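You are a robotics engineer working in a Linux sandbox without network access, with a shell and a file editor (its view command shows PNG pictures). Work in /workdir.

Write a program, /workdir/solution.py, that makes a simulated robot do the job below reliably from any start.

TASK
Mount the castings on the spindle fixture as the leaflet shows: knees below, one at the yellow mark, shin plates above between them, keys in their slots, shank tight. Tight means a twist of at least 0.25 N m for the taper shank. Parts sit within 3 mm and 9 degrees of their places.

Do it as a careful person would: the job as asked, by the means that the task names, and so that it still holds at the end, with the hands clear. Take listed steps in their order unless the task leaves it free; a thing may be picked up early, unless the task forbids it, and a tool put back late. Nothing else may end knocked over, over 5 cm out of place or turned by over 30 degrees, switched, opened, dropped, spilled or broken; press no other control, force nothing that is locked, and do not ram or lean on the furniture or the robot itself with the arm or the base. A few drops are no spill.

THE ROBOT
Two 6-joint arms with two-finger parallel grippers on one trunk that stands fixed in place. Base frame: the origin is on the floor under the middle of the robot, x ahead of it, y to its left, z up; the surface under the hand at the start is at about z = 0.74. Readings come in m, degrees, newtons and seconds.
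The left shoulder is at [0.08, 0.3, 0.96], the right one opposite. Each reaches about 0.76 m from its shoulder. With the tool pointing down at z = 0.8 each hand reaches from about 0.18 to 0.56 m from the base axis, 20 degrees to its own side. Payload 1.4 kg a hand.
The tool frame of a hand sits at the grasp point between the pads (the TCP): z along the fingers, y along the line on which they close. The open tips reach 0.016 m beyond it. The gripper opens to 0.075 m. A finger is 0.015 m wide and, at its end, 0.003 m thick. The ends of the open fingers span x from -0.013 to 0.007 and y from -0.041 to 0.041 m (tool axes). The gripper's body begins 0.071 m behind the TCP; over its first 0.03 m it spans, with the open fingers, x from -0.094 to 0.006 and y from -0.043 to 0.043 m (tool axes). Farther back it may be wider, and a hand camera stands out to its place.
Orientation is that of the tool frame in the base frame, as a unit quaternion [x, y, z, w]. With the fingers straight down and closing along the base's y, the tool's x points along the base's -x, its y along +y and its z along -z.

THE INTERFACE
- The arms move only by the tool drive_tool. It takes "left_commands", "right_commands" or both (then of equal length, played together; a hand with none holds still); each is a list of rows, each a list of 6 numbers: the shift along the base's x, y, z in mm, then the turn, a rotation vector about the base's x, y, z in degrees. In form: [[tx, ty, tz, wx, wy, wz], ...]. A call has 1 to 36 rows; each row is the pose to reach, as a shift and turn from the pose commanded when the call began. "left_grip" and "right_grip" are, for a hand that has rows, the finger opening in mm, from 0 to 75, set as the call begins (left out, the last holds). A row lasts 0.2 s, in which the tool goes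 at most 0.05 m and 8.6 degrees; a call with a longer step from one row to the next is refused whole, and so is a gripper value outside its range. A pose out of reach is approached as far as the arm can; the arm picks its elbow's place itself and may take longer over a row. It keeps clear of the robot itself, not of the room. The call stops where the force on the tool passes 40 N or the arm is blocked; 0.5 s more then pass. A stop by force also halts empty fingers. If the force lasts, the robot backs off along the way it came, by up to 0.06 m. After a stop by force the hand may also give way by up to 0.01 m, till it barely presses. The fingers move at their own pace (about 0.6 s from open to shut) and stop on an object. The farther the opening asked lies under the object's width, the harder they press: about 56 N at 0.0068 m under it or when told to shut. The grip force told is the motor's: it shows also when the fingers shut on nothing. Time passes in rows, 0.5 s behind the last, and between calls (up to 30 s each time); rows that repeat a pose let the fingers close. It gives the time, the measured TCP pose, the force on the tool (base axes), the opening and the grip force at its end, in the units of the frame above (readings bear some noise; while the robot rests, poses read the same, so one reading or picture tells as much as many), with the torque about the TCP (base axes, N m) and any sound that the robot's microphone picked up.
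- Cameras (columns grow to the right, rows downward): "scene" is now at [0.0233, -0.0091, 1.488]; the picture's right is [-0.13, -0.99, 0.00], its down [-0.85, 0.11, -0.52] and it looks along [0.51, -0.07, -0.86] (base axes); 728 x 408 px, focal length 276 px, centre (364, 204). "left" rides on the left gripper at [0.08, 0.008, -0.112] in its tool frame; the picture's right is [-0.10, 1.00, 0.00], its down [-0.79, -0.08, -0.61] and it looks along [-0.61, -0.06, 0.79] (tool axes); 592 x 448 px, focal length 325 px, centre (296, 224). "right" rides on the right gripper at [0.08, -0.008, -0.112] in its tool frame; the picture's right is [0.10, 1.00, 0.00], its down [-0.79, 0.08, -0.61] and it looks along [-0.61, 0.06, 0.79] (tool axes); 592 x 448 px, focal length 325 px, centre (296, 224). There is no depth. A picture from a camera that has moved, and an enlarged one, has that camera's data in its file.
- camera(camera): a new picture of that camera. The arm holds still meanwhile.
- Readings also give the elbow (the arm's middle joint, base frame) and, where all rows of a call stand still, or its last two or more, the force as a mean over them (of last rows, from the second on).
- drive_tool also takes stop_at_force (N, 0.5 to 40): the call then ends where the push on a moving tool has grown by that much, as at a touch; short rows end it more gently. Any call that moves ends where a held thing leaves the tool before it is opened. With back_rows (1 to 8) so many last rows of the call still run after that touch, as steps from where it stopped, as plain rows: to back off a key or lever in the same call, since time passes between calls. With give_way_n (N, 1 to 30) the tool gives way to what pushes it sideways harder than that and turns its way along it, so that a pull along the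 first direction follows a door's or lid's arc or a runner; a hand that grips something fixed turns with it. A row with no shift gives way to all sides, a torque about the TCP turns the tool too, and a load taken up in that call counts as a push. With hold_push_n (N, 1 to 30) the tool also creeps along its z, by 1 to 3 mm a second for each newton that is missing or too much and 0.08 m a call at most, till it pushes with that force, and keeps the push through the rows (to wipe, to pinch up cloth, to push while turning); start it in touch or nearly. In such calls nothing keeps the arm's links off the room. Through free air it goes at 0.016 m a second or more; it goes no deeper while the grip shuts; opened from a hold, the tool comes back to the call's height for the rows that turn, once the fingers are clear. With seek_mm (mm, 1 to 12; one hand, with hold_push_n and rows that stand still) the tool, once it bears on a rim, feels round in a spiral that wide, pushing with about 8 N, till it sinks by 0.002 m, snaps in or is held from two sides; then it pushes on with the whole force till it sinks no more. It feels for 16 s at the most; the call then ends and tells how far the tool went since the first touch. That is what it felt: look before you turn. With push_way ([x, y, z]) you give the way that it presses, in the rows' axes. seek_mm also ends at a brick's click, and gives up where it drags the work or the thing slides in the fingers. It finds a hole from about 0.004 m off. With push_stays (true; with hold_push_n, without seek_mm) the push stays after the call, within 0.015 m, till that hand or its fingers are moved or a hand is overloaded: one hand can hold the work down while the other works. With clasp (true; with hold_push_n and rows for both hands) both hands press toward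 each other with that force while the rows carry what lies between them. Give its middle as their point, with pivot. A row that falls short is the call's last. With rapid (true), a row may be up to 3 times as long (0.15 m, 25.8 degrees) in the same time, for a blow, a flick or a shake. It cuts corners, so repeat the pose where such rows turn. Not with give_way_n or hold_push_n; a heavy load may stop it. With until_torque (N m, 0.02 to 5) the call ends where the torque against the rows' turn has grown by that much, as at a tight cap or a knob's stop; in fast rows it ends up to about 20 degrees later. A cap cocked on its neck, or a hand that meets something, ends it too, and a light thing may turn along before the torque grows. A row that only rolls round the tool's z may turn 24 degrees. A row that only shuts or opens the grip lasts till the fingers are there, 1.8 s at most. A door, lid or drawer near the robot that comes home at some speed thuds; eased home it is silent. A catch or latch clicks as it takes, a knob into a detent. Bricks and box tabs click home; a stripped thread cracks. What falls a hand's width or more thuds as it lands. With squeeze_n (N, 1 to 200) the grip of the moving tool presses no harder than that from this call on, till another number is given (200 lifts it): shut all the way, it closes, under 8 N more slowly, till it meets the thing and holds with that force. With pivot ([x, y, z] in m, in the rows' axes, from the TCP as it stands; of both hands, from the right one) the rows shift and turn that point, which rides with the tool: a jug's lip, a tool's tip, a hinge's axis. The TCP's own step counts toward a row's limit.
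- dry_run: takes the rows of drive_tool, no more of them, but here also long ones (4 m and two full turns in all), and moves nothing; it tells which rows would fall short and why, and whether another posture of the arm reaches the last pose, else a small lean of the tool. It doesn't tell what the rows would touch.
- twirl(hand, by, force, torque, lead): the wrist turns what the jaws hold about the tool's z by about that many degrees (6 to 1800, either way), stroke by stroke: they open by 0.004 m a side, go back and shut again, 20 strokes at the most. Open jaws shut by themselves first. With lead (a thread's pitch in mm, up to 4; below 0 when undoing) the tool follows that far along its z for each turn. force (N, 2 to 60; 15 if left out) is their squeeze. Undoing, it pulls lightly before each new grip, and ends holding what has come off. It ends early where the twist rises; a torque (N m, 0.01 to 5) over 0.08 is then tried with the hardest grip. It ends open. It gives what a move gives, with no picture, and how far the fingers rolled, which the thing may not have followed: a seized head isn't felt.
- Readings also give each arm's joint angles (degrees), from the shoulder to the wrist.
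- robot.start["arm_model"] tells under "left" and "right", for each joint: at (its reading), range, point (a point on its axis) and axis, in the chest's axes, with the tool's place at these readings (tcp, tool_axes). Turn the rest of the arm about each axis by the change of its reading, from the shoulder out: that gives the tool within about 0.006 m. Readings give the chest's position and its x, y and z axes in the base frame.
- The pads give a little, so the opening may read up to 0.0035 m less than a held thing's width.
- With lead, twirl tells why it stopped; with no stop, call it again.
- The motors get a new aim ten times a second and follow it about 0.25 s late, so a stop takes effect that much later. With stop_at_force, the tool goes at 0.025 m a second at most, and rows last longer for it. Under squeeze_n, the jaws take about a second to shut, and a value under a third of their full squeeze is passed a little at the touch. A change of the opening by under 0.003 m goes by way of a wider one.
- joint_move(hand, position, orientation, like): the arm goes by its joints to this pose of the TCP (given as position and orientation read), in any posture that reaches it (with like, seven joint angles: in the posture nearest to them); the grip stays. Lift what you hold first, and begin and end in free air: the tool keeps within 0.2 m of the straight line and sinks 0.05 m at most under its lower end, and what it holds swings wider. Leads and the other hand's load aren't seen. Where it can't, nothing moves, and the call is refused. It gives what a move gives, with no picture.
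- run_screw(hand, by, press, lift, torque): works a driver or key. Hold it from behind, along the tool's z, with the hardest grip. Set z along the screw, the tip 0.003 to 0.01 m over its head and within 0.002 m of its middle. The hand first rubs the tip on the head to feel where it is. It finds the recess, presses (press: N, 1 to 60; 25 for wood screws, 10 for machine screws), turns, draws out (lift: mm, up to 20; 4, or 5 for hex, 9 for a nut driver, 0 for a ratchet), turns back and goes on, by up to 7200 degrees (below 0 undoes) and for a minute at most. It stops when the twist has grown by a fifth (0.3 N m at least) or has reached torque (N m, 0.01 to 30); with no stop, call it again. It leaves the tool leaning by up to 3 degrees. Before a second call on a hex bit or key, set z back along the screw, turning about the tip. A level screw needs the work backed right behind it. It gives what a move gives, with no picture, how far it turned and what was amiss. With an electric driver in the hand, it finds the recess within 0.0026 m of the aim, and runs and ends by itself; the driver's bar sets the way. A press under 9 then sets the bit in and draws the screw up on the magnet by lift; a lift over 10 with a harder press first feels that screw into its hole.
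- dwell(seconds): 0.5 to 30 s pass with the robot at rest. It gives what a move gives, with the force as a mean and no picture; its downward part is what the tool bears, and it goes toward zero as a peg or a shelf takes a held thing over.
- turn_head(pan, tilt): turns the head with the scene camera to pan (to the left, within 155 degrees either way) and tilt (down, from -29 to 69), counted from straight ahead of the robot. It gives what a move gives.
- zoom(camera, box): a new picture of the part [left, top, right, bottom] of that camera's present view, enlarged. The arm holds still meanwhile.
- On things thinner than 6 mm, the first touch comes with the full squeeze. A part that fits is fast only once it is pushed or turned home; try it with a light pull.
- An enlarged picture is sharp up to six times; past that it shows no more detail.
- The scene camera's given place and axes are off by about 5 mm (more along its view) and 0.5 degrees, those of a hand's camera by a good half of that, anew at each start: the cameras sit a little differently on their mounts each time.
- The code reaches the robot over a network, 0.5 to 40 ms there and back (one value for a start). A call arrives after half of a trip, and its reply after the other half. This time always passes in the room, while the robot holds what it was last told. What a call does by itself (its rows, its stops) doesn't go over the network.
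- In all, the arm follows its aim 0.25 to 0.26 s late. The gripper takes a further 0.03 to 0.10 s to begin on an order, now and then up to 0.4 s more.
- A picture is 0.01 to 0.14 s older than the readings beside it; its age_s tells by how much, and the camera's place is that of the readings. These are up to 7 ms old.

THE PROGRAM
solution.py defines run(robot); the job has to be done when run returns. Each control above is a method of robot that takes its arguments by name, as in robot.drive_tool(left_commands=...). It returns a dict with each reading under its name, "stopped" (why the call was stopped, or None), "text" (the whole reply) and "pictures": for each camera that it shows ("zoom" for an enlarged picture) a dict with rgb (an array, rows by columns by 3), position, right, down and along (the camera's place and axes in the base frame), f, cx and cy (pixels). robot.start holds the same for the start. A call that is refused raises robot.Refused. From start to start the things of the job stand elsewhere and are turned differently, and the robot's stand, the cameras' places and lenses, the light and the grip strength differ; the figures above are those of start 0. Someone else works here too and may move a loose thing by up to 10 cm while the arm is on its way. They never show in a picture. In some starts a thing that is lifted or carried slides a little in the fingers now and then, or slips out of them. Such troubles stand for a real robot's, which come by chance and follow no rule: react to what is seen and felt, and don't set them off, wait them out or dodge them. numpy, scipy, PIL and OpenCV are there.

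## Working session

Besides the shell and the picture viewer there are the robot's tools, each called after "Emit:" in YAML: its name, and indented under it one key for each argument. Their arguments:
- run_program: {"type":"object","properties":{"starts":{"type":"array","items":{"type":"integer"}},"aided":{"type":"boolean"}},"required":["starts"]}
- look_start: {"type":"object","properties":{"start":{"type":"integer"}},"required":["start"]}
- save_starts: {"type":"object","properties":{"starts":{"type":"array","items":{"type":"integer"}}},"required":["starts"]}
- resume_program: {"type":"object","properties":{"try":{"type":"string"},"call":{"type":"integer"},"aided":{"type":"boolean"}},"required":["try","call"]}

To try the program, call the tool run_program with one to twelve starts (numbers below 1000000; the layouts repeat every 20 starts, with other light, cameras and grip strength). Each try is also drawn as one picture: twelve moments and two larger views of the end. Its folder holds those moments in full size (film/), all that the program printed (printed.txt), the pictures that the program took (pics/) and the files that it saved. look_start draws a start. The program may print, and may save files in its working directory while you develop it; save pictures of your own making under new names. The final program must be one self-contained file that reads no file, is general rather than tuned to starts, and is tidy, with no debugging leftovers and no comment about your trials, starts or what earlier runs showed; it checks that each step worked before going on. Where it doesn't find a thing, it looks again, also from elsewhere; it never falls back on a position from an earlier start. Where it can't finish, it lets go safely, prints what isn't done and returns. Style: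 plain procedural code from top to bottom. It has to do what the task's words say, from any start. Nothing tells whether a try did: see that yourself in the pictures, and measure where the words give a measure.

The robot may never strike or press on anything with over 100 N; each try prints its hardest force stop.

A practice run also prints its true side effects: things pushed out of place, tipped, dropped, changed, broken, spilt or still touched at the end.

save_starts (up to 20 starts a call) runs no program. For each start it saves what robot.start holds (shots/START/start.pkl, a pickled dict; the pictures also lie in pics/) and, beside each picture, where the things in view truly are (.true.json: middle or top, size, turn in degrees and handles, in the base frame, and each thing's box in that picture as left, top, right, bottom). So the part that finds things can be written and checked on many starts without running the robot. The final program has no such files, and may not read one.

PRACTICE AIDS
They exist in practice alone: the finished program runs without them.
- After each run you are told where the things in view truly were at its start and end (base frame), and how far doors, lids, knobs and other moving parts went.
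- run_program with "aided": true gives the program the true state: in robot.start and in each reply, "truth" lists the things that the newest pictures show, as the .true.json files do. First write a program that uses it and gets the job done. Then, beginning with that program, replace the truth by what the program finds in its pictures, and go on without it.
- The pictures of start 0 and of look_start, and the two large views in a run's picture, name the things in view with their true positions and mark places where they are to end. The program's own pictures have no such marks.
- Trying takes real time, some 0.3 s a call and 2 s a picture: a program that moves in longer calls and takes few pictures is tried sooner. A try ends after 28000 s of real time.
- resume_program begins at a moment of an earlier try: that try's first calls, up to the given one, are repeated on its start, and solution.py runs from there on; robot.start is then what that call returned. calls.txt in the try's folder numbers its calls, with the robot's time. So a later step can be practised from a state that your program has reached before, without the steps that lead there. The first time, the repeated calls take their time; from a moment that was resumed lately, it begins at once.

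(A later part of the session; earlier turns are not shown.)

```bash
cd /workdir && cat src/80_act.py
```

```text
# ---------------------------------------------------------------- picking and placing

# How much a part that bears others may have shifted, and how far around it is sought.
PLAY = dict(deck=(spread(0.03, 0.03, 0.3, 1), 0), bush=(spread(0.7, 0.3, 0.3, 2), 0), tray=(spread(2, 0.3, 0.1, 1), 10))


def set_grip(robot, hand, opening, **options):
    drive(robot, hand, [ARMS[hand]["command"]], opening, **options)


def follow_decks(views, leaving_out):
    """A deck has some play on the hexagon: measures how each has turned, with all that it bears. True if that is much."""
    turned = False
    for deck in [part for part in STACK if part and part["kind"] == "deck"]:
        places = [(part, apply(inv(deck["T"]), middle(part))) for part in apart_from(PARTS[0], leaving_out)]
        group = [part for part, place in places if norm(place[:2]) < 80 and 0 < place[2] < 62]
        D, share, _ = align(views, things(group), spread(0.01, 0.01, 0.01, 1.5), things(apart_from(*group)), deck["T"][:3, 3], (1.3, 0.6, 0.3))
        if abs(rotvec(D)[2]) > 0.3 * RAD: log("deck", share, rotvec(D)[2] / RAD, (rotvec(D @ deck["T"] @ inv(PARTS[0]["T"]))[2] / RAD + 30) % 60 - 30)
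        if share > 0.33:
            turned |= abs(rotvec(D)[2]) > 0.4 * RAD
            for part in group:
                part["T"] = D @ part["T"]
    return turned


def look(robot, hands, point, leaving_out=None, size=200):
    """Views of the point from the hands' cameras, set right on the parts around it. A free hand's view counts only if these show in it."""
    views = [snap(robot, hand, point, size) for hand in hands]
    near_stack = norm(point[:2] - PARTS[0]["T"][:2, 3]) < 90
    landmarks = [part for part in apart_from(leaving_out) if part.get("mounted") or not near_stack]
    for _ in range(3):
        useful = [take_bearings(view, hand, landmarks) or ARMS[hand]["part"] for view, hand in zip(views, hands)]
        if not (near_stack and follow_decks(views, leaving_out)):
            break
    return list(itertools.compress(views, useful)) or views


def close_on(robot, grip, T, back):
    """Brings the open fingers to T and shuts them. If they miss the part, they go back the way they came."""
    hand = grip["hand"]
    glide(robot, hand, [shifted(T, 35 * back), T], 10)
    settle(robot, hand, T, 1.7, 4)
    log("pick off", difference(tool(hand), T)[:3])
    if norm(difference(tool(hand), T)[:3]) < 5:
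        set_grip(robot, hand, 0)
        log("width", ARMS[hand]["opening"], grip["width"], difference(tool(hand), T)[:3])
        if -5 < ARMS[hand]["opening"] - grip["width"] < 3:
            return True
        set_grip(robot, hand, grip["opening"])
    glide(robot, hand, [shifted(T, 45 * back)], 10)
    return False


def way_out(hand, T):
    """Tool poses that lift the held part by 45 mm; a fallen one goes sideways out from under whatever hangs over it."""
    arm = ARMS[hand]
    tree = obstacles(apart_from(arm["part"]))
    points = apply(T, np.r_[hand_points(arm["opening"]), apply(arm["hold"], thinned(SHAPES[arm["part"]["kind"]]["skin"], 4))])

    def cost(via):
        path = np.r_[np.linspace(0 * via, via, 5)[1:], np.linspace(via, (*via[:2], 45), 8)[1:]]
        gaps = tree.query(points + path[:, None], distance_upper_bound=3)[0]
        return np.maximum(3 - gaps, 0).sum(1) @ norm(np.diff(path, axis=0, prepend=0)) + 5 * norm(via[:2])

    via = 22 * Z
    if arm["part"]["T"][2, 2] < 0.9 and cost(via) > 40:
        via = min((grid(36, 9)[:, None] + np.outer((4, 11, 22), Z)).reshape(-1, 3), key=cost)
    if via[:2].any(): log("NOTE way out", via, cost(via), cost(22 * Z))
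    return [shifted(T, via), shifted(T, (*via[:2], 45))]


def tray_share(view, tray):
    """The share of the tray's edges that the view shows about where it stood."""
    others = things(apart_from(tray))
    D = search(reduced(view, level_for(view, middle(tray), 1.3)), things([tray]), 12, others + view["hands"], level=True)[0]
    return align([view], moved(D, things([tray])), spread(3, 2, 0.5, 2), others, scales=(1.3, 1.3, 0.6))[1]


def lift(robot, hand, T, before):
    """Lifts the part that is held at T. If a casting jams in its cup so that the tray comes along, both are set down again."""
    arm, part, seat = ARMS[hand], ARMS[hand]["part"], ARMS[hand]["part"]["origin"]
    glide(robot, hand, way_out(hand, T), 8)
    log("lifted", part["kind"], difference(tool(hand), shifted(T, 45 * Z))[:3], arm["trim"] / (1, 1, 1, RAD, RAD, RAD))
    for tray in PARTS:
        if tray["kind"] == "tray" and arm["part"] and norm(apply(tray["T"], CUPS) - seat[:3, 3]).min() < 8:
            shares = [tray_share(view, tray) for view in (before, snap(robot, hand, seat[:3, 3], 240))]
            log("NOTE tray" if min(shares) < 0.5 else "tray", *shares)
            if shares[0] > 0.55 and shares[1] < 0.4:
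                work_in(robot, dict(part=part, placer=hand, seat=seat, site=dict(support=None, rims=[CUP_DEPTH])))
                release(robot, hand)
                part["lost"] = tray["lost"] = True


def pick(robot, part, grip):
    """Grasps the part and lifts it, unless it is on the spindle already."""
    hand, arm = grip["hand"], ARMS[grip["hand"]]
    grasp = inv(part["T"]) @ grip["T"] @ grip["G"]
    hover = shifted(part["T"] @ grasp, 45 * Z)
    make_way(robot, hand, hover, [part["T"] @ grasp])
    if not travel(robot, hand, hover, grip["opening"]):
        return False
    trim(hand, hover, 0.5)
    views = look(robot, [hand], middle(part))
    seen = measure(views, part, spread(4, 0.5, 0.5, 0.01 if part["kind"] in ROUND else 8), 8)
    T = part["T"] @ grasp
    if leeway(hand, T) < -2.5 or clearances(hand, T[None], grip["opening"], obstacles(apart_from(part)))[1].min() < 3:
        log("NOTE beyond reach", leeway(hand, T))
        return False
    if not (seen and close_on(robot, grip, T, Z)):
        part["lost"] = not on_spindle(part)
        return False
    arm.update(part=part, hold=inv(grip["G"]), width=arm["opening"])
    part["origin"] = T @ arm["hold"]
    if not on_spindle(part):
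        lift(robot, hand, T, views[0])
    return arm["part"] is part


def hand_over(robot, part, grip):
    """Passes the part to the other hand in the air."""
    taker, giver, T = grip["hand"], other(grip["hand"]), grip["T"] @ grip["G"]
    park(robot, taker)
    if not (travel(robot, giver, grip["T"] @ inv(ARMS[giver]["hold"])) and travel(robot, taker, T @ pose(-110 * Z), grip["opening"])):
        return False
    for distance in (50, 30):
        glide(robot, taker, [T @ pose(-distance * Z)], 12)
        settle(robot, taker, T @ pose(-distance * Z), 2.5, 1)
        if not (ARMS[giver]["part"] and meet(robot, giver)):
            return False
        T = part["T"] @ grip["G"]
    if not close_on(robot, grip, T, -T[:3, 2]):
        return False
    release(robot, giver, -60 * tool(giver)[:3, 2])
    ARMS[taker].update(part=part, hold=inv(grip["G"]), width=ARMS[taker]["opening"])
    glide(robot, taker, [T @ pose(-40 * Z)], 12)
    return ARMS[taker]["part"] is part


def measure_hold(views, hand):
    """Measures how the part has shifted and swung between the fingers."""
    arm, T = ARMS[hand], tool(hand) @ pose(8 * Z)
    doubt = block_diag(T[:3, :3], T[:3, :3]) @ np.diag([3, 1, 3, 1.5 * RAD, 6 * RAD, 1.5 * RAD])
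    swings = [T @ turn(Y, a) @ inv(T) for a in (12, -12, 24, -24, 36, -36, 50, -50)]
    seen = measure(views, arm["part"], doubt, 6, T[:3, 3], swings)
    arm["hold"] = inv(tool(hand)) @ arm["part"]["T"]
    return seen


def meet(robot, giver):
    """Both hands look at the part that one of them holds, and the other takes its bearings from it."""
    part = ARMS[giver]["part"]
    own, facing = (snap(robot, hand, middle(part), 150) for hand in (giver, other(giver)))
    measure_hold([own], giver)
    ARMS[other(giver)]["doubt"][REST, REST] += spread(2.5, 2.5, 0.5, 0.5) ** 2
    take_bearings(facing, other(giver), [part])
    return measure_hold([own, facing], giver)


def spiral(T, centre, radius, degrees):
    """Poses that spiral out from T and back, while they twist to and fro about the centre."""
    return [about(centre, np.sin(a / 8) ** 0.7 * np.r_[radius * np.cos(a), radius * np.sin(a), 0, 0, 0, degrees * RAD * np.sin(a / 2)]) @ T
            for a in np.linspace(1, 8 * np.pi - 1e-6, 24)]


def seated(move, height=0):
    """The tool pose that holds the part so high above its seat."""
    support = move["site"]["support"]
    return shifted((support["T"] if support else np.eye(4)) @ move["seat"] @ inv(ARMS[move["placer"]]["hold"]), height * Z)


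def off_seat(move):
    """How far the held part is from its seat."""
    hold = ARMS[move["placer"]]["hold"]
    return difference(tool(move["placer"]) @ hold, seated(move) @ hold)


def line_up(robot, move):
    """Measures how the part sits in the fingers, and where its site is. False if it can't go in as it is held."""
    hand, part, support = move["placer"], move["part"], move["site"]["support"]
    views = look(robot, HANDS if support else [hand], part["T"][:3, 3], part)
    if support and support is not PARTS[0] and not measure(views, support, *PLAY[support["kind"]], support["T"][:3, 3]):
        support["lost"] = True
        return False
    seen = measure_hold(views, hand)
    log("off", off_seat(move) / (1, 1, 1, RAD, RAD, RAD), ARMS[hand]["trim"] / (1, 1, 1, RAD, RAD, RAD))
    if norm(rotvec(ARMS[hand]["hold"] @ move["grips"][-1]["G"])) < 8 * RAD:
        return seen
    tools = np.array([seated(move, 2), seated(move, move["site"]["rims"][0] + 5)])
    gaps = clearances(hand, tools, ARMS[hand]["width"] + 8, obstacles(apart_from(part)))
    log("NOTE swung", rotvec(ARMS[hand]["hold"] @ move["grips"][-1]["G"]) / RAD, np.min(gaps), leeway(hand, tools).min())
    return seen and np.min(gaps) > 2 and leeway(hand, tools).min() > -3


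def work_in(robot, move):
    """Lowers the part into its site, in short steps past each rim. Where it bears, it is pressed lightly and worked about."""
    hand, arm, rims = move["placer"], ARMS[move["placer"]], move["site"]["rims"]
    stalls, stride, height = 0, 8, off_seat(move)[2]
    while arm["part"] and stalls < 3 and height > 1.8 + 0.6 * stalls:
        rim = max([0, *(rim for rim in rims if rim < height + 5)])
        goal = max(min(rim - 4, height - 6), height - stride, -2.5)
        glide(robot, hand, [seated(move, goal)], 2 + (height - goal) / 8)
        log("down", goal, off_seat(move) / (1, 1, 1, RAD, RAD, RAD))
        stride = min(2 * stride, 26)
        if off_seat(move)[2] > max(goal + 3, 1.8):
            poses = spiral(seated(move, off_seat(move)[2] - 1), move["part"]["T"][:3, 3], 2.5 + stalls, 3 + 3 * stalls)
            glide(robot, hand, poses, 2 + stalls, press=2.5 + stalls / 2)
            log("eased", off_seat(move) / (1, 1, 1, RAD, RAD, RAD))
            stride = 7
        stalls = stalls + 1 if off_seat(move)[2] > height - 2.5 else 0
        height = min(height, off_seat(move)[2])
    return height < 3.2


def release(robot, hand, away=40 * Z):
    """Lets go where the hand is, and draws it away."""
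    T = tool(hand)
    glide(robot, hand, [T], 4)
    ARMS[hand]["part"] = None
    glide(robot, hand, [T], 4, min(ARMS[hand]["opening"] + 14, 75))
    glide(robot, hand, [shifted(T, away)], 10)


def insert(robot, move):
    """Lines the held part up with its site by sight, and lets it in."""
    hand, arm, depth = move["placer"], ARMS[move["placer"]], move["site"]["rims"][0]
    for _ in range(4):
        if off_seat(move)[2] > depth - 4:
            glide(robot, hand, [seated(move, depth + 10)], 8)
            settle(robot, hand, seated(move, depth + 10), 2.5, 1)
        if not (arm["part"] and line_up(robot, move)):
            return False
        if off_seat(move)[2] > depth - 4 and depth:
            glide(robot, hand, [seated(move, depth + 3)], 4)
            settle(robot, hand, seated(move, depth + 3), 1.2, 2)
            log("settled", off_seat(move) / (1, 1, 1, RAD, RAD, RAD))
        if work_in(robot, move):
            return True
    return False


def centre_deck(robot, move):
    """With the casting that it still holds in its bush, the hand turns the deck to the middle of its play on the hexagon."""
    hand, deck, push = move["placer"], move["site"]["deck"], 0
    for _ in range(5):
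        look(robot, HANDS, move["part"]["T"][:3, 3], move["part"])
        off = (rotvec(deck["T"] @ inv(PARTS[0]["T"]))[2] / RAD + 30) % 60 - 30
        log("NOTE deck yaw", off, push)
        if abs(off) < 1 or not ARMS[hand]["part"]:
            break
        push = np.clip((push if push * off < 0 else -np.sign(off)) - off, -6, 6)
        glide(robot, hand, [about(deck["T"][:3, 3], np.r_[0, 0, 0, 0, 0, push * RAD]) @ seated(move, 1)], 2)
    if push:
        glide(robot, hand, [seated(move)], 2)


def sits(robot, part, site, wanted, views):
    """Measures where the part has come to rest; True if it is down at the wanted pose. If it seems not to be, it is looked at from more sides."""
    guesses = [part["T"] @ inv(wanted), *(pose(rim * Z) for rim in site["rims"] if rim > 0)]
    turns = slice(3, 5 if part["kind"] in ROUND else 6)
    for closer in (False, True):
        part["T"] = wanted
        seen = measure(close_views(robot, middle(part), 200) if closer else views, part, spread(1, 1.5, 1.5, 4), 5, guesses=guesses)
        part["lost"], off = not seen and "dropped", difference(part["T"], wanted)
        log("PLACED", part["kind"], off[:3], off[3:] / RAD)
        if seen and norm(off[:2]) < 0.7 * site["play"] and -6 < off[2] < 2.7 and norm(off[turns]) < site["play"] * RAD:
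            if site["support"] is PARTS[0]:
                part["T"] = changed(site["T"], off * (0, 0, part["kind"] == "shank", 0, 0, 1))
            return True
    return False


def watch_site(robot, move):
    """Sends the free hand to watch the site."""
    hand, site = move["placer"], move["site"]
    points = apply(move["end"], grid(10, 10)) + (site["rims"][0] + 3) * Z
    around = things(apart_from(move["part"])) + gripper_things(seated(move, site["rims"][0] + 5), ARMS[hand]["width"])
    own_side = unit(move["end"][:3, 3] - (seated(move) @ ARMS[hand]["mount"])[:3, 3])
    watch(robot, other(hand), np.r_[points, points + 15 * Z], around, [seated(move, up) for up in (0, 60, site["rise"] + 20)], [own_side])


def place(robot, move):
    """Brings the held part to its site and lets go of it there. If it doesn't go in at all, the hand keeps it."""
    hand, part, site, arm = move["placer"], move["part"], move["site"], ARMS[move["placer"]]
    move["seat"] = inv(site["support"]["T"]) @ move["end"] if site["support"] else move["end"]
    if not (on_spindle(part) and site["support"] is PARTS[0]):
        make_way(robot, hand, seated(move, site["rise"]), [seated(move)])
        if not travel(robot, hand, seated(move, site["rise"])):
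            return False
        trim(hand, seated(move, site["rise"]), 0.7)
    if site["support"]:
        watch_site(robot, move)
    if insert(robot, move):
        if "deck" in site and sum(bool(each) for each, kind in zip(STACK, ORDER) if kind == part["kind"]) == 2:
            centre_deck(robot, move)
    elif arm["part"]:
        if not site["support"]:
            work_in(robot, move)
        elif off_seat(move)[2] > site["rims"][0] - 4:
            glide(robot, hand, [shifted(tool(hand), 25 * Z)], 8)
            return False
    if arm["part"] and part["kind"] == "shank" and site["support"]:
        start_thread(robot, hand)
    release(robot, hand)
    wanted = seated(move) @ arm["hold"]
    return sits(robot, part, site, wanted, look(robot, HANDS if site["support"] else [hand], apply(wanted, SHAPES[part["kind"]]["middle"]), part))


def put_aside(robot, hand, upright):
    """Sets the held part down where there is room: upright at a stop, or else on the table as it is held, or where it was picked."""
    arm, part = ARMS[hand], ARMS[hand]["part"]
    tree, grip = obstacles(apart_from(part)), dict(G=inv(arm["hold"]), width=arm["width"])
    turns = [(turn(Z, a) @ turn(Y, lean) @ arm["hold"])[:3, :3] for a in range(-90, 91, 30) for lean in (180, 160, 140)]
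    lying = [resting(part["kind"], R, spot, []) for spot in free_places(part, tree) for R in turns]
    sites = stops(part, tree) if upright else [on_table(T) for T in (*lying, part["origin"])]
    ends = [(site, site["T"] @ S) for site in sites for S in symmetries(part["kind"])[:None if upright else 1]]
    tools = np.array([T @ grip["G"] for _, T in ends]).reshape(-1, 4, 4)
    costs = stroke_costs(hand, tools, np.full(len(tools), opening_for(arm["width"])), 45, tree)
    costs[-1:] += 10 * (not upright)
    log("NOTE aside", upright, costs.min(initial=99))
    if np.isfinite(costs).any():
        site, end = ends[costs.argmin()]
        place(robot, dict(part=part, placer=hand, site=site, end=end, grips=[grip]))


def carry_out(robot, move):
    """One move: a part is picked, passed from hand to hand if need be, and placed."""
    part, (first, *later) = move["part"], move["grips"]
    done = pick(robot, part, first) and all(hand_over(robot, part, grip) for grip in later) and place(robot, move)
    for hand, upright in itertools.product(HANDS, (True, False)):
        if ARMS[hand]["part"]:
            put_aside(robot, hand, upright)
    return done
```

```bash
cd /workdir && cat src/85_screw.py src/55_find.py src/00_head.py
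```

```text
# ---------------------------------------------------------------- screwing the shank down

SHANK_SEAT = 176
TIGHT = 0.5     # N m as read: the 0.25 that are asked for, the friction of the wrist, and a margin


def longest_stroke(shank, hands, choice):
    """The hand and the grasp, with their turns about the shank, that turn it farthest clockwise at one go."""
    tree, turns = obstacles(apart_from(shank)), np.array([turn(Z, -a) for a in range(0, 720, 5)])
    best = hands[0], choice[0], turns[:0]
    for hand, G in itertools.product(hands, choice):
        good = stroke_costs(hand, pose(shank["T"][:3, 3]) @ turns @ G, np.full(len(turns), 62), 45, tree) < 2
        for ok, indices in itertools.groupby(range(len(turns)), good.__getitem__):
            stroke = turns[list(indices)]
            if ok and len(stroke) > len(best[2]):
                best = hand, G, stroke
    return best


def start_thread(robot, hand):
    """Turns the shank that has just been set on back, and then forward into its thread."""
    arm = ARMS[hand]
    _, G, turns = longest_stroke(arm["part"], [hand], [inv(arm["hold"])])
    tools = pose(apply(PARTS[0]["T"], (arm["part"]["T"][2, 3] - TABLE) * Z)) @ turns @ G
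    log("NOTE start thread", len(tools))
    if len(tools):
        make_way(robot, hand, tool(hand), [*tools, *pose(45 * Z) @ tools])
        glide(robot, hand, tools[nearest(tools, tool(hand))::-1], 8, press=3.5)
        glide(robot, hand, tools, 8, press=3.5)


def twist(robot, hand, tools, press):
    """One stroke on the shank, in short steps. It tells if all went well, and if the shank withstood the torque through two steps.

    The hand lets go while it still twists forward, so that it can't spring back and loosen the shank."""
    arm, firm, well = ARMS[hand], 0, True
    if not glide(robot, hand, tools[nearest(tools, tool(hand))::-1], 8):
        return False, False
    settle(robot, hand, tools[0], 3, 3)
    log("grip", difference(tool(hand), tools[0]) / (1, 1, 1, RAD, RAD, RAD))
    if norm(difference(tools[0], tool(hand))[:3]) > 7:
        return False, False
    set_grip(robot, hand, 0)
    while well and len(tools) and firm < 2:
        step, tools = np.split(tools, [1 if firm else 3])
        well = 28 < arm["opening"] < 45 and glide(robot, hand, step, 8, press=press)
        firm = firm + 1 if well and arm["twist"] > TIGHT else 0
        if arm["twist"] > 0.2: log("NOTE twist", arm["twist"])
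    glide(robot, hand, step[-1:] if well else [tool(hand)], 8, 68)
    return well, firm == 2


def screw_down(robot, hand, grips):
    """Works the shank through the grips, stroke by stroke, watched by the other hand.

    True once it is at its seat and has withstood the torque in two strokes running; False if the strokes bring it no farther."""
    shank = STACK[-1]
    tools, heights, firm, well = pose(shank["T"][:3, 3]) @ grips, [shank["T"][2, 3] - TABLE], 0, True
    hover = shifted(tools[len(tools) // 2], 45 * Z)
    make_way(robot, hand, hover)
    if not travel(robot, hand, hover, 68):
        return False
    watch(robot, other(hand), apply(shank["T"], grid(15, 15) + 8 * Z), things(apart_from(shank)), [*tools[::4], *pose(60 * Z) @ tools[::4]])
    look(robot, [hand], middle(shank), shank)
    settle(robot, hand, hover, 3, 2)
    while well and firm < 2 and (len(heights) < 8 or heights[-1] < heights[-8] - 1):
        well, withstood = twist(robot, hand, pose(shank["T"][:3, 3]) @ grips, 3 * (heights[-1] > SHANK_SEAT + 6))
        measure(look(robot, [other(hand)], middle(shank), shank), shank, spread(0.3, 1.5, 1, 0.01))
        heights.append(shank["T"][2, 3] - TABLE)
        log("height", heights[-1])
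        shank["T"] = pose(apply(PARTS[0]["T"], heights[-1] * Z))
        firm = firm + 1 if withstood else 0
    glide(robot, hand, [shifted(tool(hand), 45 * Z)], 10)
    return firm == 2 and heights[-1] < SHANK_SEAT + 2.5


def tighten(robot):
    """Screws the shank tight. If a hand doesn't manage, the other takes over, and the strokes get shorter."""
    hands = HANDS
    for cut in (0, 1, 4, 4):
        hand, G, turns = longest_stroke(STACK[-1], hands, [G for G in grasps("shank")[0] if G[2, 2] < -0.3])
        log("NOTE stroke", hand, len(turns), np.arccos(-G[2, 2]) / RAD, G[2, 0])
        if len(turns) > 2 * cut + 8 and screw_down(robot, hand, turns[cut:len(turns) - cut] @ G):
            return True
        hands = [other(hand)]
    return False
# ---------------------------------------------------------------- finding the parts on the table

def on_level(view, pixels, z):
    """Where the rays through the pixels come down to the height z."""
    rays = np.c_[(pixels - view["centre"]) / view["f"], np.ones(len(pixels))] @ view["T"][:3, :3].T
    return view["T"][:3, 3] + rays * (z - view["T"][2, 3]) / rays[:, 2:]


def stitched(tiles):
    """Two rows of three enlargements as one view, with their exposures evened out."""
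    def join(a, b):
        return np.concatenate([a, b * np.median(a[-2:].sum(0) / (b[:2].sum(0) + 0.1), 0)])
    rows = [functools.reduce(join, [tile["rgb"].astype("f4").swapaxes(0, 1) for tile in tiles[k:k + 3]]).swapaxes(0, 1) for k in (0, 3)]
    return dict(tiles[0], rgb=join(*rows), levels={})


def covered(view, parts, grow):
    """The pixels that the parts account for: all of a small part, the edges and labels of one that may bear others."""
    mask = np.zeros(view["rgb"].shape[:2], "u1")
    for shape, T in things(parts) + view["hands"]:
        if "labels" in shape:
            mask[tuple(project(view, outline(view, [(shape, T)], (), 3000)[0]).round().astype(int).T[::-1])] = 1
        for face in project(view, apply(T, shape.get("labels", shape["faces"]))).round().astype("i4"):
            cv2.fillConvexPoly(mask, face, 1)
    return cv2.dilate(mask, np.ones((grow, grow))) > 0


def morphed(mask, operation, size):
    return cv2.morphologyEx(mask.astype("u1"), operation, np.ones((size, size))) > 0


def colours(view):
    """Where the view is yellow, red and blue, and where it has edges."""
    red, green, blue = cv2.split(view["rgb"] / np.median(view["rgb"][::8, ::8], (0, 1)))
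    return np.minimum(red, green) > 1.15 * blue, red > 1.25 * green, blue > 1.12 * red, norm(view["slope"]) > 6


def hull(mask):
    return cv2.fillConvexPoly(np.zeros(mask.shape, "u1"), cv2.convexHull(np.argwhere(mask)[:, ::-1]), 1) > 0


def regions(view):
    """The free table top in an overview, and the bulky white or yellow things that stand at its back."""
    labels = cv2.connectedComponents((~morphed(norm(view["slope"]) > 2.5, cv2.MORPH_CLOSE, 7)).astype("u1"), connectivity=4)[1]
    central = labels[tuple(project(view, grid(100, 4) * (1, 4, 0) + (460, 0, TABLE)).astype(int).T[::-1])]
    bare = np.isin(labels, central[central > 0])
    white = morphed(view["rgb"][..., 1] > 1.13 * np.median(view["rgb"][bare, 1]), cv2.MORPH_CLOSE, 7).astype("u1")
    white[0] = 1
    cv2.drawContours(white, cv2.findContours(white, cv2.RETR_EXTERNAL, cv2.CHAIN_APPROX_SIMPLE)[0], -1, 1, -1)
    yellow = morphed(morphed(colours(view)[0], cv2.MORPH_OPEN, 3), cv2.MORPH_CLOSE, 51)
    foreign = np.zeros(bare.shape, bool)
    for mask, size in ((white, 31), (yellow, 5)):
        labels = cv2.connectedComponents(morphed(mask, cv2.MORPH_OPEN, size).astype("u1"))[1]
        for k in set(labels[:40].ravel()) - {0}:
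            foreign |= hull(labels == k)
    return dict(table=morphed(hull(bare), cv2.MORPH_ERODE, 5) & ~morphed(foreign, cv2.MORPH_DILATE, 11), foreign=foreign)


def patches(full, kind, known):
    """Patches of the kind's colour, or else of edges, that neither the known parts nor the foreign things account for."""
    view = reduced(full, 1)
    mask = colours(view)[dict(fixture=0, tray=1, deck=2).get(kind, 3)] & full.get("table", True) & ~covered(view, known, 5)
    mask = morphed(mask, cv2.MORPH_CLOSE, 9)
    labels = cv2.connectedComponents(mask.astype("u1"))[1]
    labels *= morphed(mask, cv2.MORPH_OPEN, 3)
    return [np.argwhere(labels == k)[:, ::-1] for k in np.flatnonzero(np.bincount(labels.ravel()) > 25)[1:]]


def spots(full, kind, known):
    """Places where a part of this kind may be, those with the broadest patches first."""
    shape, found = SHAPES[kind], []
    for pixels in patches(full, kind, known):
        points = on_level(reduced(full, 1), pixels, TABLE + (MARK if kind == "fixture" else shape["middle"])[2])
        while len(points) > 25:
            centre = points[points[:, 0].argmin()]
            for _ in range(4):
                near = norm(points - centre) < (shape["radius"] + 8 if kind in ("tray", "deck") else 30)
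                centre = points[near].mean(0)
            if near.sum() > (300 if kind in ("tray", "deck") else 30):
                found.append((near.sum() * np.linalg.eigvalsh(np.cov(points[near].T))[1], centre))
            points = points[~near]
    return [centre for _, centre in sorted(found, key=lambda spot: -spot[0])]


def resting(kind, R, spot, known):
    """The pose of a part that is turned by R and rests with its middle over the spot."""
    ground = TABLE
    for part in known:
        half, top = dict(fixture=((85, 85), 10), tray=((80, 128), 8)).get(part["kind"], ((0, 0), 0))
        if (abs(apply(inv(part["T"]), spot)[:2]) < half).all():
            ground = TABLE + top
    shape = SHAPES[kind]
    return pose((*(spot - R @ shape["middle"])[:2], ground - (shape["corners"] @ R[2]).min()), R)


def attitudes(kind, fallen):
    """The ways in which a part may be turned: upright, or else lying in any other way."""
    step = dict(fixture=8, tray=5, deck=6).get(kind, 15)
    if not fallen:
        return [rot(Z * a * RAD) for a in range(0, 360 // len(symmetries(kind)), step)]
    if kind in ("knee", "shin"):
        ups = [(lean, way) for lean in range(40, 181, 20) for way in np.linspace(0, 360, int(18 * np.sin(lean * RAD)) + 2)[1:]]
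    else:
        ups = dict(bush=[(90, 0), (90, 90), (180, 0)], deck=[(180, 0)], shank=[(90, 0), (180, 0)]).get(kind, [(90, 0)])
    return [rot(Z * a * RAD) @ rot(Y * lean * RAD) @ rot(Z * way * RAD) for lean, way in ups for a in range(0, 360, step)]


def likeness(full, part, share, known):
    """The share of a part's edges that were found, more or less as its shade and its place speak for it."""
    view = reduced(full, 1)
    points = outline(view, things([part]), (), 200)[0]
    free = ~hidden(view["T"][:3, 3], points, things(known) + view["hands"])
    if free.sum() < 15 or any(norm(middle(part) - middle(other)) < 18 for other in known if other["kind"] != "tray"):
        return 0.0
    u, v = project(view, 0.75 * points[free] + 0.25 * points[free].mean(0)).round().astype(int).T
    shade = np.percentile(view["rgb"][v, u, 1], 70) / np.median(view["rgb"][::8, ::8, 1])
    in_cup = part["kind"] in CASTINGS and part["T"][2, 2] > 0.99 and any(
        norm(apply(tray["T"], CUPS) - part["T"][:3, 3]).min() < 4 for tray in known if tray["kind"] == "tray")
    return share * min(1, 0.4 + 1.2 * free.mean()) + 0.12 * in_cup - 0.25 * (part["kind"] == "bush" and shade < 1.1)


def matches(views, kind, places, known, turns):
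    """Parts of this kind as they fit the views near the places, the best first."""
    shape, others = SHAPES[kind], things(known)
    large, fits = shape["radius"] > 60, []
    for view in views:
        coarse = reduced(view, level_for(view, places[0], 2.6 if large else 1.3))
        coarse = dict(coarse, maps=np.where(np.pad(covered(coarse, known, 3), 1), np.float32(0.3), edge_maps(coarse)))
        trials = []
        for spot in places:
            here = []
            for R in turns:
                T = pose(spot - R @ MARK, R) if kind == "fixture" else resting(kind, R, spot, known)
                D, score = search(coarse, [(shape, T)], 40 if len(turns) < 100 else 28, level=True)
                here.append((score, D @ T))
            trials += sorted(here, key=lambda trial: -trial[0])[:2 + len(turns) // 50]
        for share, T in sorted(trials, key=lambda trial: -trial[0])[:30]:
            T = resting(kind, T[:3, :3], apply(T, shape["middle"]), [] if large else known)
            doubt = spread(5, 1, 0.2, 10) if T[2, 2] > 0.99 and len(views) == 1 else spread(5, 5, 12, 12)
            for used, scales in (([view], (2.6 if large else 1.3, 1.3)), (views, (2.6, 1.3)[len(views) == 1:] + (0.7, 0.7))):
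                D, share, _ = align(used, [(shape, T)], doubt, others, scales=scales)
                T = D @ T
            fits.append(dict(kind=kind, T=T))
            fits[-1]["score"] = max(likeness(each, fits[-1], share, known) for each in views)
    return sorted(fits, key=lambda part: -part["score"])


def find(view, kind, count, known):
    """Up to so many more upright parts of this kind in the overview."""
    found = []
    for enough in dict(tray=(0.4, 0.3), knee=(0.6, 0.6)).get(kind, (0.6, 0.48)):
        places = spots(view, kind, known + found)[:30] if len(found) < count else []
        for part in matches([view], kind, places, known + found, attitudes(kind, False)) if places else ():
            if len(found) < count and part["score"] > enough and all(
                    norm(middle(part) - middle(other)) > 0.8 * SHAPES[kind]["radius"] for other in found):
                found.append(part)
    return found


def clutter(full):
    """Points on the near sides of the foreign things."""
    columns = np.flatnonzero(full["foreign"].any(0))[::3]
    rows = len(full["foreign"]) - full["foreign"][::-1, columns].argmax(0)
    feet = on_level(reduced(full, 1), np.c_[columns, rows], TABLE)
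    return np.concatenate([feet + (0.15 * z, 0, z) for z in range(0, 200, 6)])


import contextlib
import functools
import itertools

import cv2
import numpy as np
from scipy.linalg import block_diag
from scipy.spatial import cKDTree
from scipy.spatial.transform import Rotation

RAD = np.pi / 180
X, Y, Z = np.eye(3)
HANDS = ("left", "right")
TABLE = 740.0
ORDER = ["deck", *["bush"] * 3, *["knee"] * 3, "spacer", "deck", *["bush"] * 3, *["shin"] * 3, "collar", "flange", "shank"]

PARTS = []                      # what has been found, the fixture first: each with its kind and its pose T
STACK = [None] * len(ORDER)     # for each step of the leaflet, the part that is mounted
CLUTTER = []                    # points on the other things that stand on the table
SHUNNED = []                    # the hands and grasps that have failed on the present step
ARMS = {}                       # for each hand: its readings, its command, and what is known of its errors
```

```bash
cd /workdir && cat tools/rp.py tools/s.sh tools/b.sh tools/ed.py tmp/t31.py | head -150; ls runs/032_start88 | head -30; tools/s.sh 032_start88 | head -40
```

```text
# rp.py run:start:call ... : replans from a saved state
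exec(open('/workdir/tools/dev.py').read())
import re
from multiprocessing import Pool
def load(run,s,n):
    d=rundir((run,s)); st=max(k for k in (int(re.findall(r'state(\d+)',f)[0]) for f in glob.glob(d+'/state*')) if k<=n)
    P,C,A,S,_=pickle.load(open(d+f'/state{st}.pkl','rb')); PARTS[:]=P; CLUTTER[:]=C; ARMS.update(A); STACK[:]=S; return st
def f(a):
    st=load(*map(int,a.split(':'))); step=STACK.index(None); site=site_for(step); m=best_move(ORDER[step],site)
    if m is None: return a,st,step,'NONE'
    g=m['grips'][0]; T=g['T']@g['G']; tree=obstacles(apart_from(m['part'])); tt=np.array([T,shifted(T,22*Z),shifted(T,45*Z)])
    return a,st,step,ORDER[step],middle(m['part']).round(),'>'.join(g['hand'][0] for g in m['grips']),'goal' if m['site'] is site else 'stop',round(m['cost'],1),'w',g['width'],g['opening'],'tilt',round(np.arccos(-T[2,2])/RAD),'leeway',leeway(g['hand'],tt).round(1),'gaps',np.round(clearances(g['hand'],tt,g['opening'],tree),1).tolist()
if __name__=='__main__':
    for o in Pool(2).imap(f,sys.argv[1:]): print(*o,flush=True)
#!/bin/bash
# s.sh run: only the remarkable lines
for d in /workdir/runs/$1*; do echo -n "== $(basename $d)"
awk '$3=="MOVE"{printf "\n%s M%s %s %s %s %s;",$1,$4,$5,$6,$7,$8; next}
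$3=="PLACED"{printf " P"; next} $3=="eased"{printf " e"; next} $3=="down"{printf "d"; next} $3=="settled"{printf " "; next}
$4=="deck" && $5=="yaw"{printf " y%.1f",$6; next} $3=="height"{printf " %.1f",$4; next} $3=="survey" && $4=="[]"{next} $4=="twist"{printf " T%s",$5; next} /torque grew/{next}
($3=="bearings" && $5<0.4 && $5>0)||($3=="travel" && ($NF>0.7 || $(NF-1)>0.4))||($3=="measure" && $5<0.42){printf " [%s %s %s %s %s %s]",$1,$3,$4,$5,$(NF-1),$NF; next}
$3=="watch" && $5=="inf"{printf " [%s nowatch]",$1; next}
$3=="!!"||$3=="survey"||$3=="END"||$3=="NOTE"||!($1 ~ /^[0-9]+$/){printf " {%s}",substr($0,1,130)}' $d/log.txt | sed 's/ P P P P P P/ 6P/; s/ P P P P/ P 3P/' | grep -vE "; *d+( ed*)? P$"; done
#!/bin/bash
# b.sh UNTIL MOVES [rundir call] : dev build
cd /workdir; R=None; [ -n "$3" ] && R="('/workdir/runs/$3/state$4.pkl',$4)"
echo "UNTIL,MOVES,RESUME=$1,$2,$R" > tmp/cfg.py; rm -f STOP
tools/mk.sh src/*.py tmp/cfg.py exp/devrun.py $5
def sub(f,a,b):
    import glob
    f=glob.glob('/workdir/src/'+f+'*')[0] if '/' not in f else f
    s=open(f).read(); assert s.count(a)==1,(f,a,s.count(a)); open(f,'w').write(s.replace(a,b))
def fn(f,name,new):
    "replace (or append) a top-level function"
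    import glob,re
    f=glob.glob('/workdir/src/'+f+'*')[0]
    s=open(f).read(); m=re.search(r'^(@.*\n)?def '+name+r'\(.*?(?=\n\n\n|\n*\Z)',s,re.S|re.M) if 0 else re.search(r'^def '+name+r'\(.*?(?=\n\n\n|\n*\Z)',s,re.S|re.M)
    s=s[:m.start()]+new.strip('\n')+s[m.end():] if m else s.rstrip('\n')+'\n\n\n'+new.strip('\n')+'\n'
    open(f,'w').write(re.sub(r'\n{4,}','\n\n\n',s))
exec(open('/workdir/tools/rp.py').read().split("if __name__")[0])
def show(tag,part,drop=()):
    tree=obstacles([p for p in apart_from(part) if p['kind'] not in drop]); G,W,C,_=grasps(part['kind'])
    held,starts,op=access(part['kind'],on_table(part['T']),tree,(0,-12,12)); tot=held+C; out=[]
    for h in (0,1):
        g=tot[h].argmin(); T=starts[h,g]@G[g]; tt=np.array([T,shifted(T,22*Z),shifted(T,45*Z)])
        out.append('%s %.1f w%.0f c%.0f tilt%.0f lw%.1f gap%.1f'%(HANDS[h][0],tot[h,g],W[g],C[g],np.arccos(-T[2,2])/RAD,leeway(HANDS[h],tt).min(),clearances(HANDS[h],tt,op[h,g],tree)[1].min()) if np.isfinite(tot[h,g]) else '-')
    print(tag,drop,middle(part).round(),*out,sep=' | ')
for a in ((32,88,23),(32,88,118),(32,88,342),(28,68,40),(28,68,110),(28,68,342),(32,70,30),(32,70,70),(26,43,35),(26,43,70)):
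    load(*a); F=PARTS[0]['T'][:3,3]; part=min([p for p in PARTS if p['kind']=='bush' and not p.get('mounted')],key=lambda p:norm(middle(p)-F-(140,0,0)))
    for drop in ((),('spacer',)): show((a,STACK.index(None)),part,drop)
calls.txt
film
film.png
log.pkl
log.txt
pics
printed.txt
solution.py
state1004.pkl
state1127.pkl
state118.pkl
state1267.pkl
state138.pkl
state1413.pkl
state1455.pkl
state1483.pkl
state1562.pkl
state168.pkl
state1694.pkl
state1794.pkl
state1871.pkl
state193.pkl
state214.pkl
state23.pkl
state246.pkl
state272.pkl
state303.pkl
state313.pkl
state342.pkl
state362.pkl
== 032_start88
23 M0 deck r goal 1.68; dddd eddddddd ed P
82 M2 bush l stop 6.17; {91 170 NOTE swung [-1.7 15.8 -0.9] 20.0 32.86}dd P
214 M6 knee l goal 0.09; dddd y0.1 P 3P
272 M8 deck r goal 1.7; dddd ed ed ed edd P
311 M9 bush l goal 1.61; [313 measure bush 0.07 -1.6] #48] {313 568 NOTE failed}
342 M10 bush l goal 0.63; ddd P {362 642 NOTE no move bush} {370 654 survey [('bush', 1)] #58} {379 669 NOTE hunt bush [424.1 51.9 757. ] 0.41 [438.6 9.7 761. ] -0.03 #59} {388 685 NOTE hunt bush [652.6 -8.8 756.4] 0.69 [652.4 -9.5 754.8] -1.0 #60}
388 M11 bush r>l goal 26.13; {396 714 !! drive_tool None []} {399 717 !! drive_tool None []} {404 719 !! drive_tool None []} {407 722 !! drive_tool None []} {412 724 !! drive_tool None []} {415 726 !! drive_tool None []} {418 729 !! drive_tool None []} {421 731 !! drive_tool None []} {424 734 !! drive_tool None []} {427 736 !! drive_tool None []} {429 738 NOTE aside True 99.0} {429 738 NOTE aside False 0.0}d P {438 756 NOTE failed} P 3P P
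530 M14 shin l goal 0.36; d ed ed ed e d ed ed e d ed ed ed e d ed ed ed e {590 1053 NOTE aside True 0.0} ddd P {605 1072 NOTE failed}
605 M14 shin l goal 0.84; d ed ed ed e d ed ed ed e d ed ed ed e d ed ed ed e {663 1210 NOTE aside True 0.04} d ed ed ed e d ed ed ed e d ed ed ed e d ed ed ed e {715 1336 NOTE aside False 0.0}dd [724 measure shin 0.13 -5.4] #121] P [734 measure shin 0.11 -2.4] #122] P {734 1367 NOTE failed} 6P {746 1386 survey [('shin', 1)] #129} {755 1401 NOTE hunt shin [344.5 138. 762. ] 0.56 [352.4 149.2 749.9] 0.39 #130}
755 M14 shin l stop 3.26; d ed ed ed e d ed ed ed e d ed ed ed e d ed ed ed e {816 1578 NOTE aside True 0.02} d ed ed ed e d ed ed ed e d ed ed ed e d ed ed ed e {870 1708 NOTE aside False 0.0}dd P {880 1723 NOTE failed}
880 M14 shin l stop 5.22; [882 measure shin 0.39 1.2] #151] {889 1751 NOTE swung [-5.1 16.1 0.2] 15.16 16.99} d ed ed ed e {904 1786 NOTE swung [-4.8 16.2 0. ] 16.51 17.27} d ed ed ed e {919 1819 NOTE swung [-4.5 16.5 0.2] 14.19 16.09} d ed ed ed e {931 1850 NOTE swung [-5.1 16.3 -0. ] 15.76 17.3} d ed ed ed e {941 1881 NOTE aside True 0.01} d ed ed ed e d ed ed ed e d ed ed ed e d ed ed ed e {995 2010 NOTE aside False 0.0}dd P {1004 2025 NOTE failed}
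1004 M14 shin l stop 7.31; d ed ed ed e d ed ed ed e d ed ed ed e d ed ed ed e {1066 2183 NOTE aside True 0.01} d ed ed ed e d ed ed ed e d ed ed ed e d ed ed ed e {1119 2312 NOTE aside False 0.0}d P {1127 2325 NOTE failed}
1142 M14 shin l stop 9.24; d ed ed ed e d ed ed ed e d ed ed ed e d ed ed ed e {1200 2516 NOTE aside True 0.03} d ed ed ed e d ed ed ed e d ed ed ed e d ed ed ed e {1258 2649 NOTE aside False 0.0}dd P {1267 2664 NOTE failed}
1267 M14 shin l>r goal 7.39; d ed ed ed e d ed ed e d ed ed ed e d ed ed ed e {1344 2842 NOTE aside True 0.0} d ed ed e d ed ed ed e dd ed ed e d ed ed ed e {1395 2956 NOTE aside False 0.0}d [1403 measure shin 0.13 -5.7] #230] P [1413 measure shin 0.06 3.6] #231] P {1413 2990 NOTE failed} 6P {1425 3009 survey [('shin', 1)] #238} {1434 3025 NOTE hunt shin [324.1 166.4 762. ] 0.6 [345.1 166. 748.8] 0.29 #239}
1434 M14 shin l stop 6.96; [1445 measure bush 0.39 0.6] #242] {1446 3075 NOTE aside True 99.0} {1446 3075 NOTE aside False 0.0}dd P {1455 3092 NOTE failed} 6P
1483 M14 shin l goal 2.01; d ed ed ed e d ed ed ed e d ed ed ed e d ed ed ed e {1546 3300 NOTE aside True 0.0} dd ed P {1562 3325 NOTE failed}
1562 M14 shin l goal 2.22; d ed ed ed e d ed ed ed e d ed ed ed e d ed ed ed e {1619 3463 NOTE aside True 0.03} d ed ed ed e d ed ed ed e d ed ed e d ed ed ed e {1675 3588 NOTE aside False 0.0}dd [1684 measure shin 0.18 5.7] #285] P [1694 measure shin 0.09 5.8] #286] P {1694 3618 NOTE failed} 6P {1706 3636 survey [('shin', 1)] #293} {1715 3651 NOTE hunt shin [367. 181.2 762. ] 0.55 [370. 181.1 749.6] 0.28 #294}
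1715 M14 shin l stop 3.8; d ed ed ed e d ed ed ed e d ed ed ed e d ed ed ed e {1779 3826 NOTE aside True 0.0} ddd P {1794 3846 NOTE failed}
1794 M14 shin l goal 4.39; d ed ed ed e d ed ed ed e d ed ed ed e d ed ed ed e {1856 3995 NOTE aside True 0.0} d ed P {1871 4019 NOTE failed}
1871 M14 shin l goal 4.13; d ed ed ed e d ed ed ed e d ed ed e d ed ed ed e {1931 4153 NOTE aside True 0.04} d ed ed ed e d ed ed ed e d ed ed ed e d ed ed ed e {1988 4285 NOTE aside False 0.0}d [1997 measure shin 0.23 3.8] #338] P [2008 measure shin 0.06 -8.5] #339] P {2008 4320 NOTE failed} {2009 4325 END 14 real 8145.2 cpu 375.61}
```

```bash
cd /workdir && for s in 70 71 93 95 82 89; do echo "== $s"; tools/s.sh 032_start$s | cut -c1-110 | head -40; done
```

```text
== 70
== 032_start70
23 M0 deck r goal 3.79; ddddddddd ed e P
161 M4 knee l goal 1.39; d ed ed ed e P
235 M6 knee l goal 0.16; dd edd y2.8 y2.6 y1.3 y-0.2 P 3P
479 M14 shin r goal 0.23; dddd y1.6 y1.5 y-0.0 6P P
555 M17 shank l goal 0.0; dd {572 1040 NOTE start thread 13} P {579 1048 NOTE stroke right 29 50.0 -0.77} 181.
== 71
== 032_start71
23 M0 deck r goal 1.77; dddd eddddddd ed ed e P
247 M6 knee l goal 0.15; ddd e y1.8 y1.7 y1.1 y0.3 P 3P P
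519 M14 shin l goal 0.08; d ed ed y0.2 6P P
594 M17 shank r goal 0.0; dd e {610 1073 NOTE start thread 17} P {617 1082 NOTE stroke right 26 70.0 -0.94} 18
== 93
== 032_start93 {9 9 survey [('knee', 1)] #1} {32 58 NOTE hunt knee [609.1 319. 773. ] 0.6 [599.4 323.9 779.7] 
143 M4 knee l stop 5.09; {150 309 NOTE tray 0.49 0.78} ddd P
235 M6 knee l>r goal 8.23; dddd ed e y-1.4 y-1.4 y-1.3 y-1.1 y-0.2 P 3P
327 M8 deck r goal 1.27; ddd eddd ed P
360 M9 bush l goal 1.31; d ed ed ed e ddd P
517 M14 shin l goal 0.32; dd y-0.7 6P P
590 M17 shank r goal 0.09; dd {606 1071 NOTE start thread 15} P {613 1080 NOTE stroke left 27 70.0 -0.94} 182.
== 95
== 032_start95 {9 8 survey [('knee', 1)] #1} {32 58 NOTE hunt knee [723.2 299.6 773. ] 0.48 [761.1 324.5 759.8
252 M6 knee l stop 14.46; {259 512 NOTE failed} {268 524 survey [('knee', 1)] #41} {277 540 NOTE hunt knee [72
286 M6 knee l stop 22.13; {298 625 NOTE swung [ -0.7 -12.9 0.3] 20.0 19.16} ddd P
309 M6 knee r goal 0.09; dddd y-0.5 P 3P
337 M7 spacer l goal 0.01; dddd edd ed ed ed ed ed ed ed edd P
563 M14 shin l goal 0.04; dd y2.3 y1.8 [588 bearings right 0.38 1.51 797] y-0.5 6P P
644 M17 shank r goal 0.1; d e {658 1261 NOTE start thread 15} P {665 1270 NOTE stroke left 28 70.0 -0.94} 181.
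== 82
== 032_start82 {9 9 survey [('knee', 1)] #1} {32 60 NOTE hunt knee [615.6 209.1 773. ] 0.64 [609.8 199.3 771.1
32 M0 deck r goal 3.15; ddddd eddddd ed ed e P
155 M4 knee l stop 7.76; d ed ed ed P
271 M6 knee l stop 14.43; {275 567 NOTE way out [ 9. 9. 11.] 125.58 1268.69} ddd P
293 M6 knee l goal 4.79; d ed y1.5 y1.8 y0.5 P 3P
392 M9 bush r goal 1.01; dd ed e P
418 M10 bush l goal 0.73; d ed ed e P
448 M11 bush l stop 33.06; {451 874 NOTE beyond reach 3.66} {451 874 NOTE failed}
500 M12 shin l stop 4.04; d ed e P
572 M14 shin l goal 0.08; ddd y-0.4 6P P
625 M16 flange r goal 0.08; dd ed ed e dd ed ed P
663 M17 shank r goal 0.0; d {677 1270 NOTE start thread 16} P {684 1279 NOTE stroke right 28 70.0 -0.94} [700 
== 89
== 032_start89
23 M0 deck r goal 2.15; {31 59 !! drive_tool stopped in row 8 (right hand): the held thing left the tool; the 
54 M0 deck l goal 3.45; ddd edddddd e P
242 M5 knee l goal 1.28; ddd e [267 bearings right 0.39 2.47 1000] P
267 M6 knee l goal 0.13; ddd y1.0 P 3P
323 M8 deck r goal 4.34; ddd eddd e P
482 M14 shin l goal 0.02; dddd y2.7 y1.1 y-1.2 y-1.6 y-1.1 6P P
570 M17 shank r goal 0.0; d e {586 1017 NOTE start thread 25} P {593 1028 NOTE stroke right 29 57.5 -0.84} 181
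```

```bash
cd /workdir && for s in 70 71 93 95 82 89; do tools/s.sh 032_start$s | grep "M17" | cut -c1-700; done; tools/s.sh 032_start82 | grep -A3 "M11" | cut -c1-300; grep MOVE runs/032_start82/log.txt | cut -c1-120 | head -30
```

```text
555 M17 shank l goal 0.0; dd {572 1040 NOTE start thread 13} P {579 1048 NOTE stroke right 29 50.0 -0.77} 181.9 181.2 180.1 180.1 179.4 178.8 178.0 177.3 176.8 176.1 T0.27 T0.61 T0.54 176.1 T0.52 T0.43 T0.4 T0.52 T0.8 176.3 6P {750 1318 END 18 real 1979.64 cpu 132.65}
594 M17 shank r goal 0.0; dd e {610 1073 NOTE start thread 17} P {617 1082 NOTE stroke right 26 70.0 -0.94} 182.2 181.7 180.8 180.1 180.0 179.4 178.9 177.7 [736 measure shank 0.34 ] #110] 177.7 [749 measure shank 0.41 ] #111] 177.7 [762 measure shank 0.29 ] #112] 177.7 T0.24 T0.3 T0.86 T0.88 176.7 T0.81 T0.69 176.9 6P {783 1330 END 18 real 1974.02 cpu 121.41}
590 M17 shank r goal 0.09; dd {606 1071 NOTE start thread 15} P {613 1080 NOTE stroke left 27 70.0 -0.94} 182.3 181.7 181.2 180.6 180.0 179.5 178.9 178.4 177.8 177.3 176.8 T0.7 T1.06 [767 measure shank 0.0 0.] #112] 176.8 T0.53 T0.31 T0.39 T0.56 T0.24 T0.65 T1.09 176.9 6P {786 1341 END 18 real 2026.65 cpu 155.54}
644 M17 shank r goal 0.1; d e {658 1261 NOTE start thread 15} P {665 1270 NOTE stroke left 28 70.0 -0.94} 181.7 181.2 180.6 180.0 179.4 178.7 178.1 177.5 177.0 176.4 T0.25 T0.32 T0.93 T0.8 176.3 T0.37 T0.29 T0.64 T0.45 T0.44 T0.85 T0.58 176.3 6P {837 1536 END 18 real 2320.92 cpu 244.41}
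663 M17 shank r goal 0.0; d {677 1270 NOTE start thread 16} P {684 1279 NOTE stroke right 28 70.0 -0.94} [700 measure shank 0.0 0.] #108] 182.3 182.0 181.5 180.6 180.2 179.5 [784 measure shank 0.0 0.] #114] 179.5 [798 measure shank 0.0 0.] #115] 179.5 [812 measure shank 0.0 0.] #116] 179.5 [828 measure shank 0.3 ] #117] 179.5 T0.24 T0.42 T0.73 T0.51 176.5 T0.63 T0.76 176.6 6P {855 1530 END 18 real 2299.36 cpu 163.12}
570 M17 shank r goal 0.0; d e {586 1017 NOTE start thread 25} P {593 1028 NOTE stroke right 29 57.5 -0.84} 181.8 181.4 180.8 180.3 179.6 179.0 178.4 177.8 177.2 T0.85 T0.82 177.2 T0.32 T0.55 T1.06 176.9 6P {747 1264 END 18 real 1858.21 cpu 130.12}
448 M11 bush l stop 33.06; {451 874 NOTE beyond reach 3.66} {451 874 NOTE failed}
500 M12 shin l stop 4.04; d ed e P
572 M14 shin l goal 0.08; ddd y-0.4 6P P
625 M16 flange r goal 0.08; dd ed ed e dd ed ed P
32 60 MOVE 0 deck r goal 3.15 33.0 [ 558.8 -271.1 751.6] tilt 35.0
78 164 MOVE 1 bush r goal 0.22 19.0 [481.5 182.3 756.9] tilt 55.0
100 215 MOVE 2 bush l goal 0.25 19.0 [373.6 -7.1 756.6] tilt 45.03
123 259 MOVE 3 bush r goal 0.24 24.0 [ 393. -216.9 756.6] tilt 44.91
155 316 MOVE 4 knee l stop 7.76 50.6 [648. 272.3 781.5] tilt 35.28
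182 383 MOVE 4 knee r stop 4.8 50.6 [484.9 -99. 821.7] tilt 40.16
203 431 MOVE 4 knee r goal 1.48 48.0 [487.9 -98.2 823.2] tilt 69.92
226 472 MOVE 5 knee l stop 4.42 50.6 [648. 100.8 781.5] tilt 45.32
250 517 MOVE 5 knee r goal 1.35 48.0 [ 489.3 -100.7 822.4] tilt 59.59
271 554 MOVE 6 knee l stop 14.43 50.6 [609.5 199.2 771.3] tilt 39.87
293 593 MOVE 6 knee l goal 4.79 48.0 [649.7 270.6 782.3] tilt 44.73
330 650 MOVE 7 spacer r goal 0.01 28 [ 386.6 -114.4 771.9] tilt 57.5
359 696 MOVE 8 deck r goal 1.28 17.8 [ 576.7 -482.2 751.4] tilt 40.0
392 749 MOVE 9 bush r goal 1.01 24.0 [401.1 205.1 756.7] tilt 40.0
418 802 MOVE 10 bush l goal 0.73 19.0 [416.3 262. 756.8] tilt 55.22
448 863 MOVE 11 bush l stop 33.06 19.0 [771.3 170.8 757.5] tilt 57.5
451 874 MOVE 11 bush l stop 36.66 19.0 [770.4 171. 757.7] tilt 57.5
468 901 MOVE 11 bush r goal 0.47 19.0 [418.6 120.3 755.9] tilt 50.19
500 956 MOVE 12 shin l stop 4.04 59.0 [567.8 271.8 771.2] tilt 57.65
524 1013 MOVE 12 shin r goal 0.95 59.0 [526.2 -33.3 901.7] tilt 57.92
547 1052 MOVE 13 shin r goal 0.3 59.0 [567.2 100.3 771.5] tilt 56.26
572 1096 MOVE 14 shin l goal 0.08 59.0 [565.4 184.9 771.5] tilt 40.46
602 1137 MOVE 15 collar r goal 0.04 42 [ 413.8 -599.3 750.6] tilt 45.0
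625 1174 MOVE 16 flange r goal 0.08 54 [ 397.6 -392.2 744. ] tilt 40.0
663 1245 MOVE 17 shank r goal 0.0 41.4 [ 423.8 -487.3 764.5] tilt 35.0
```

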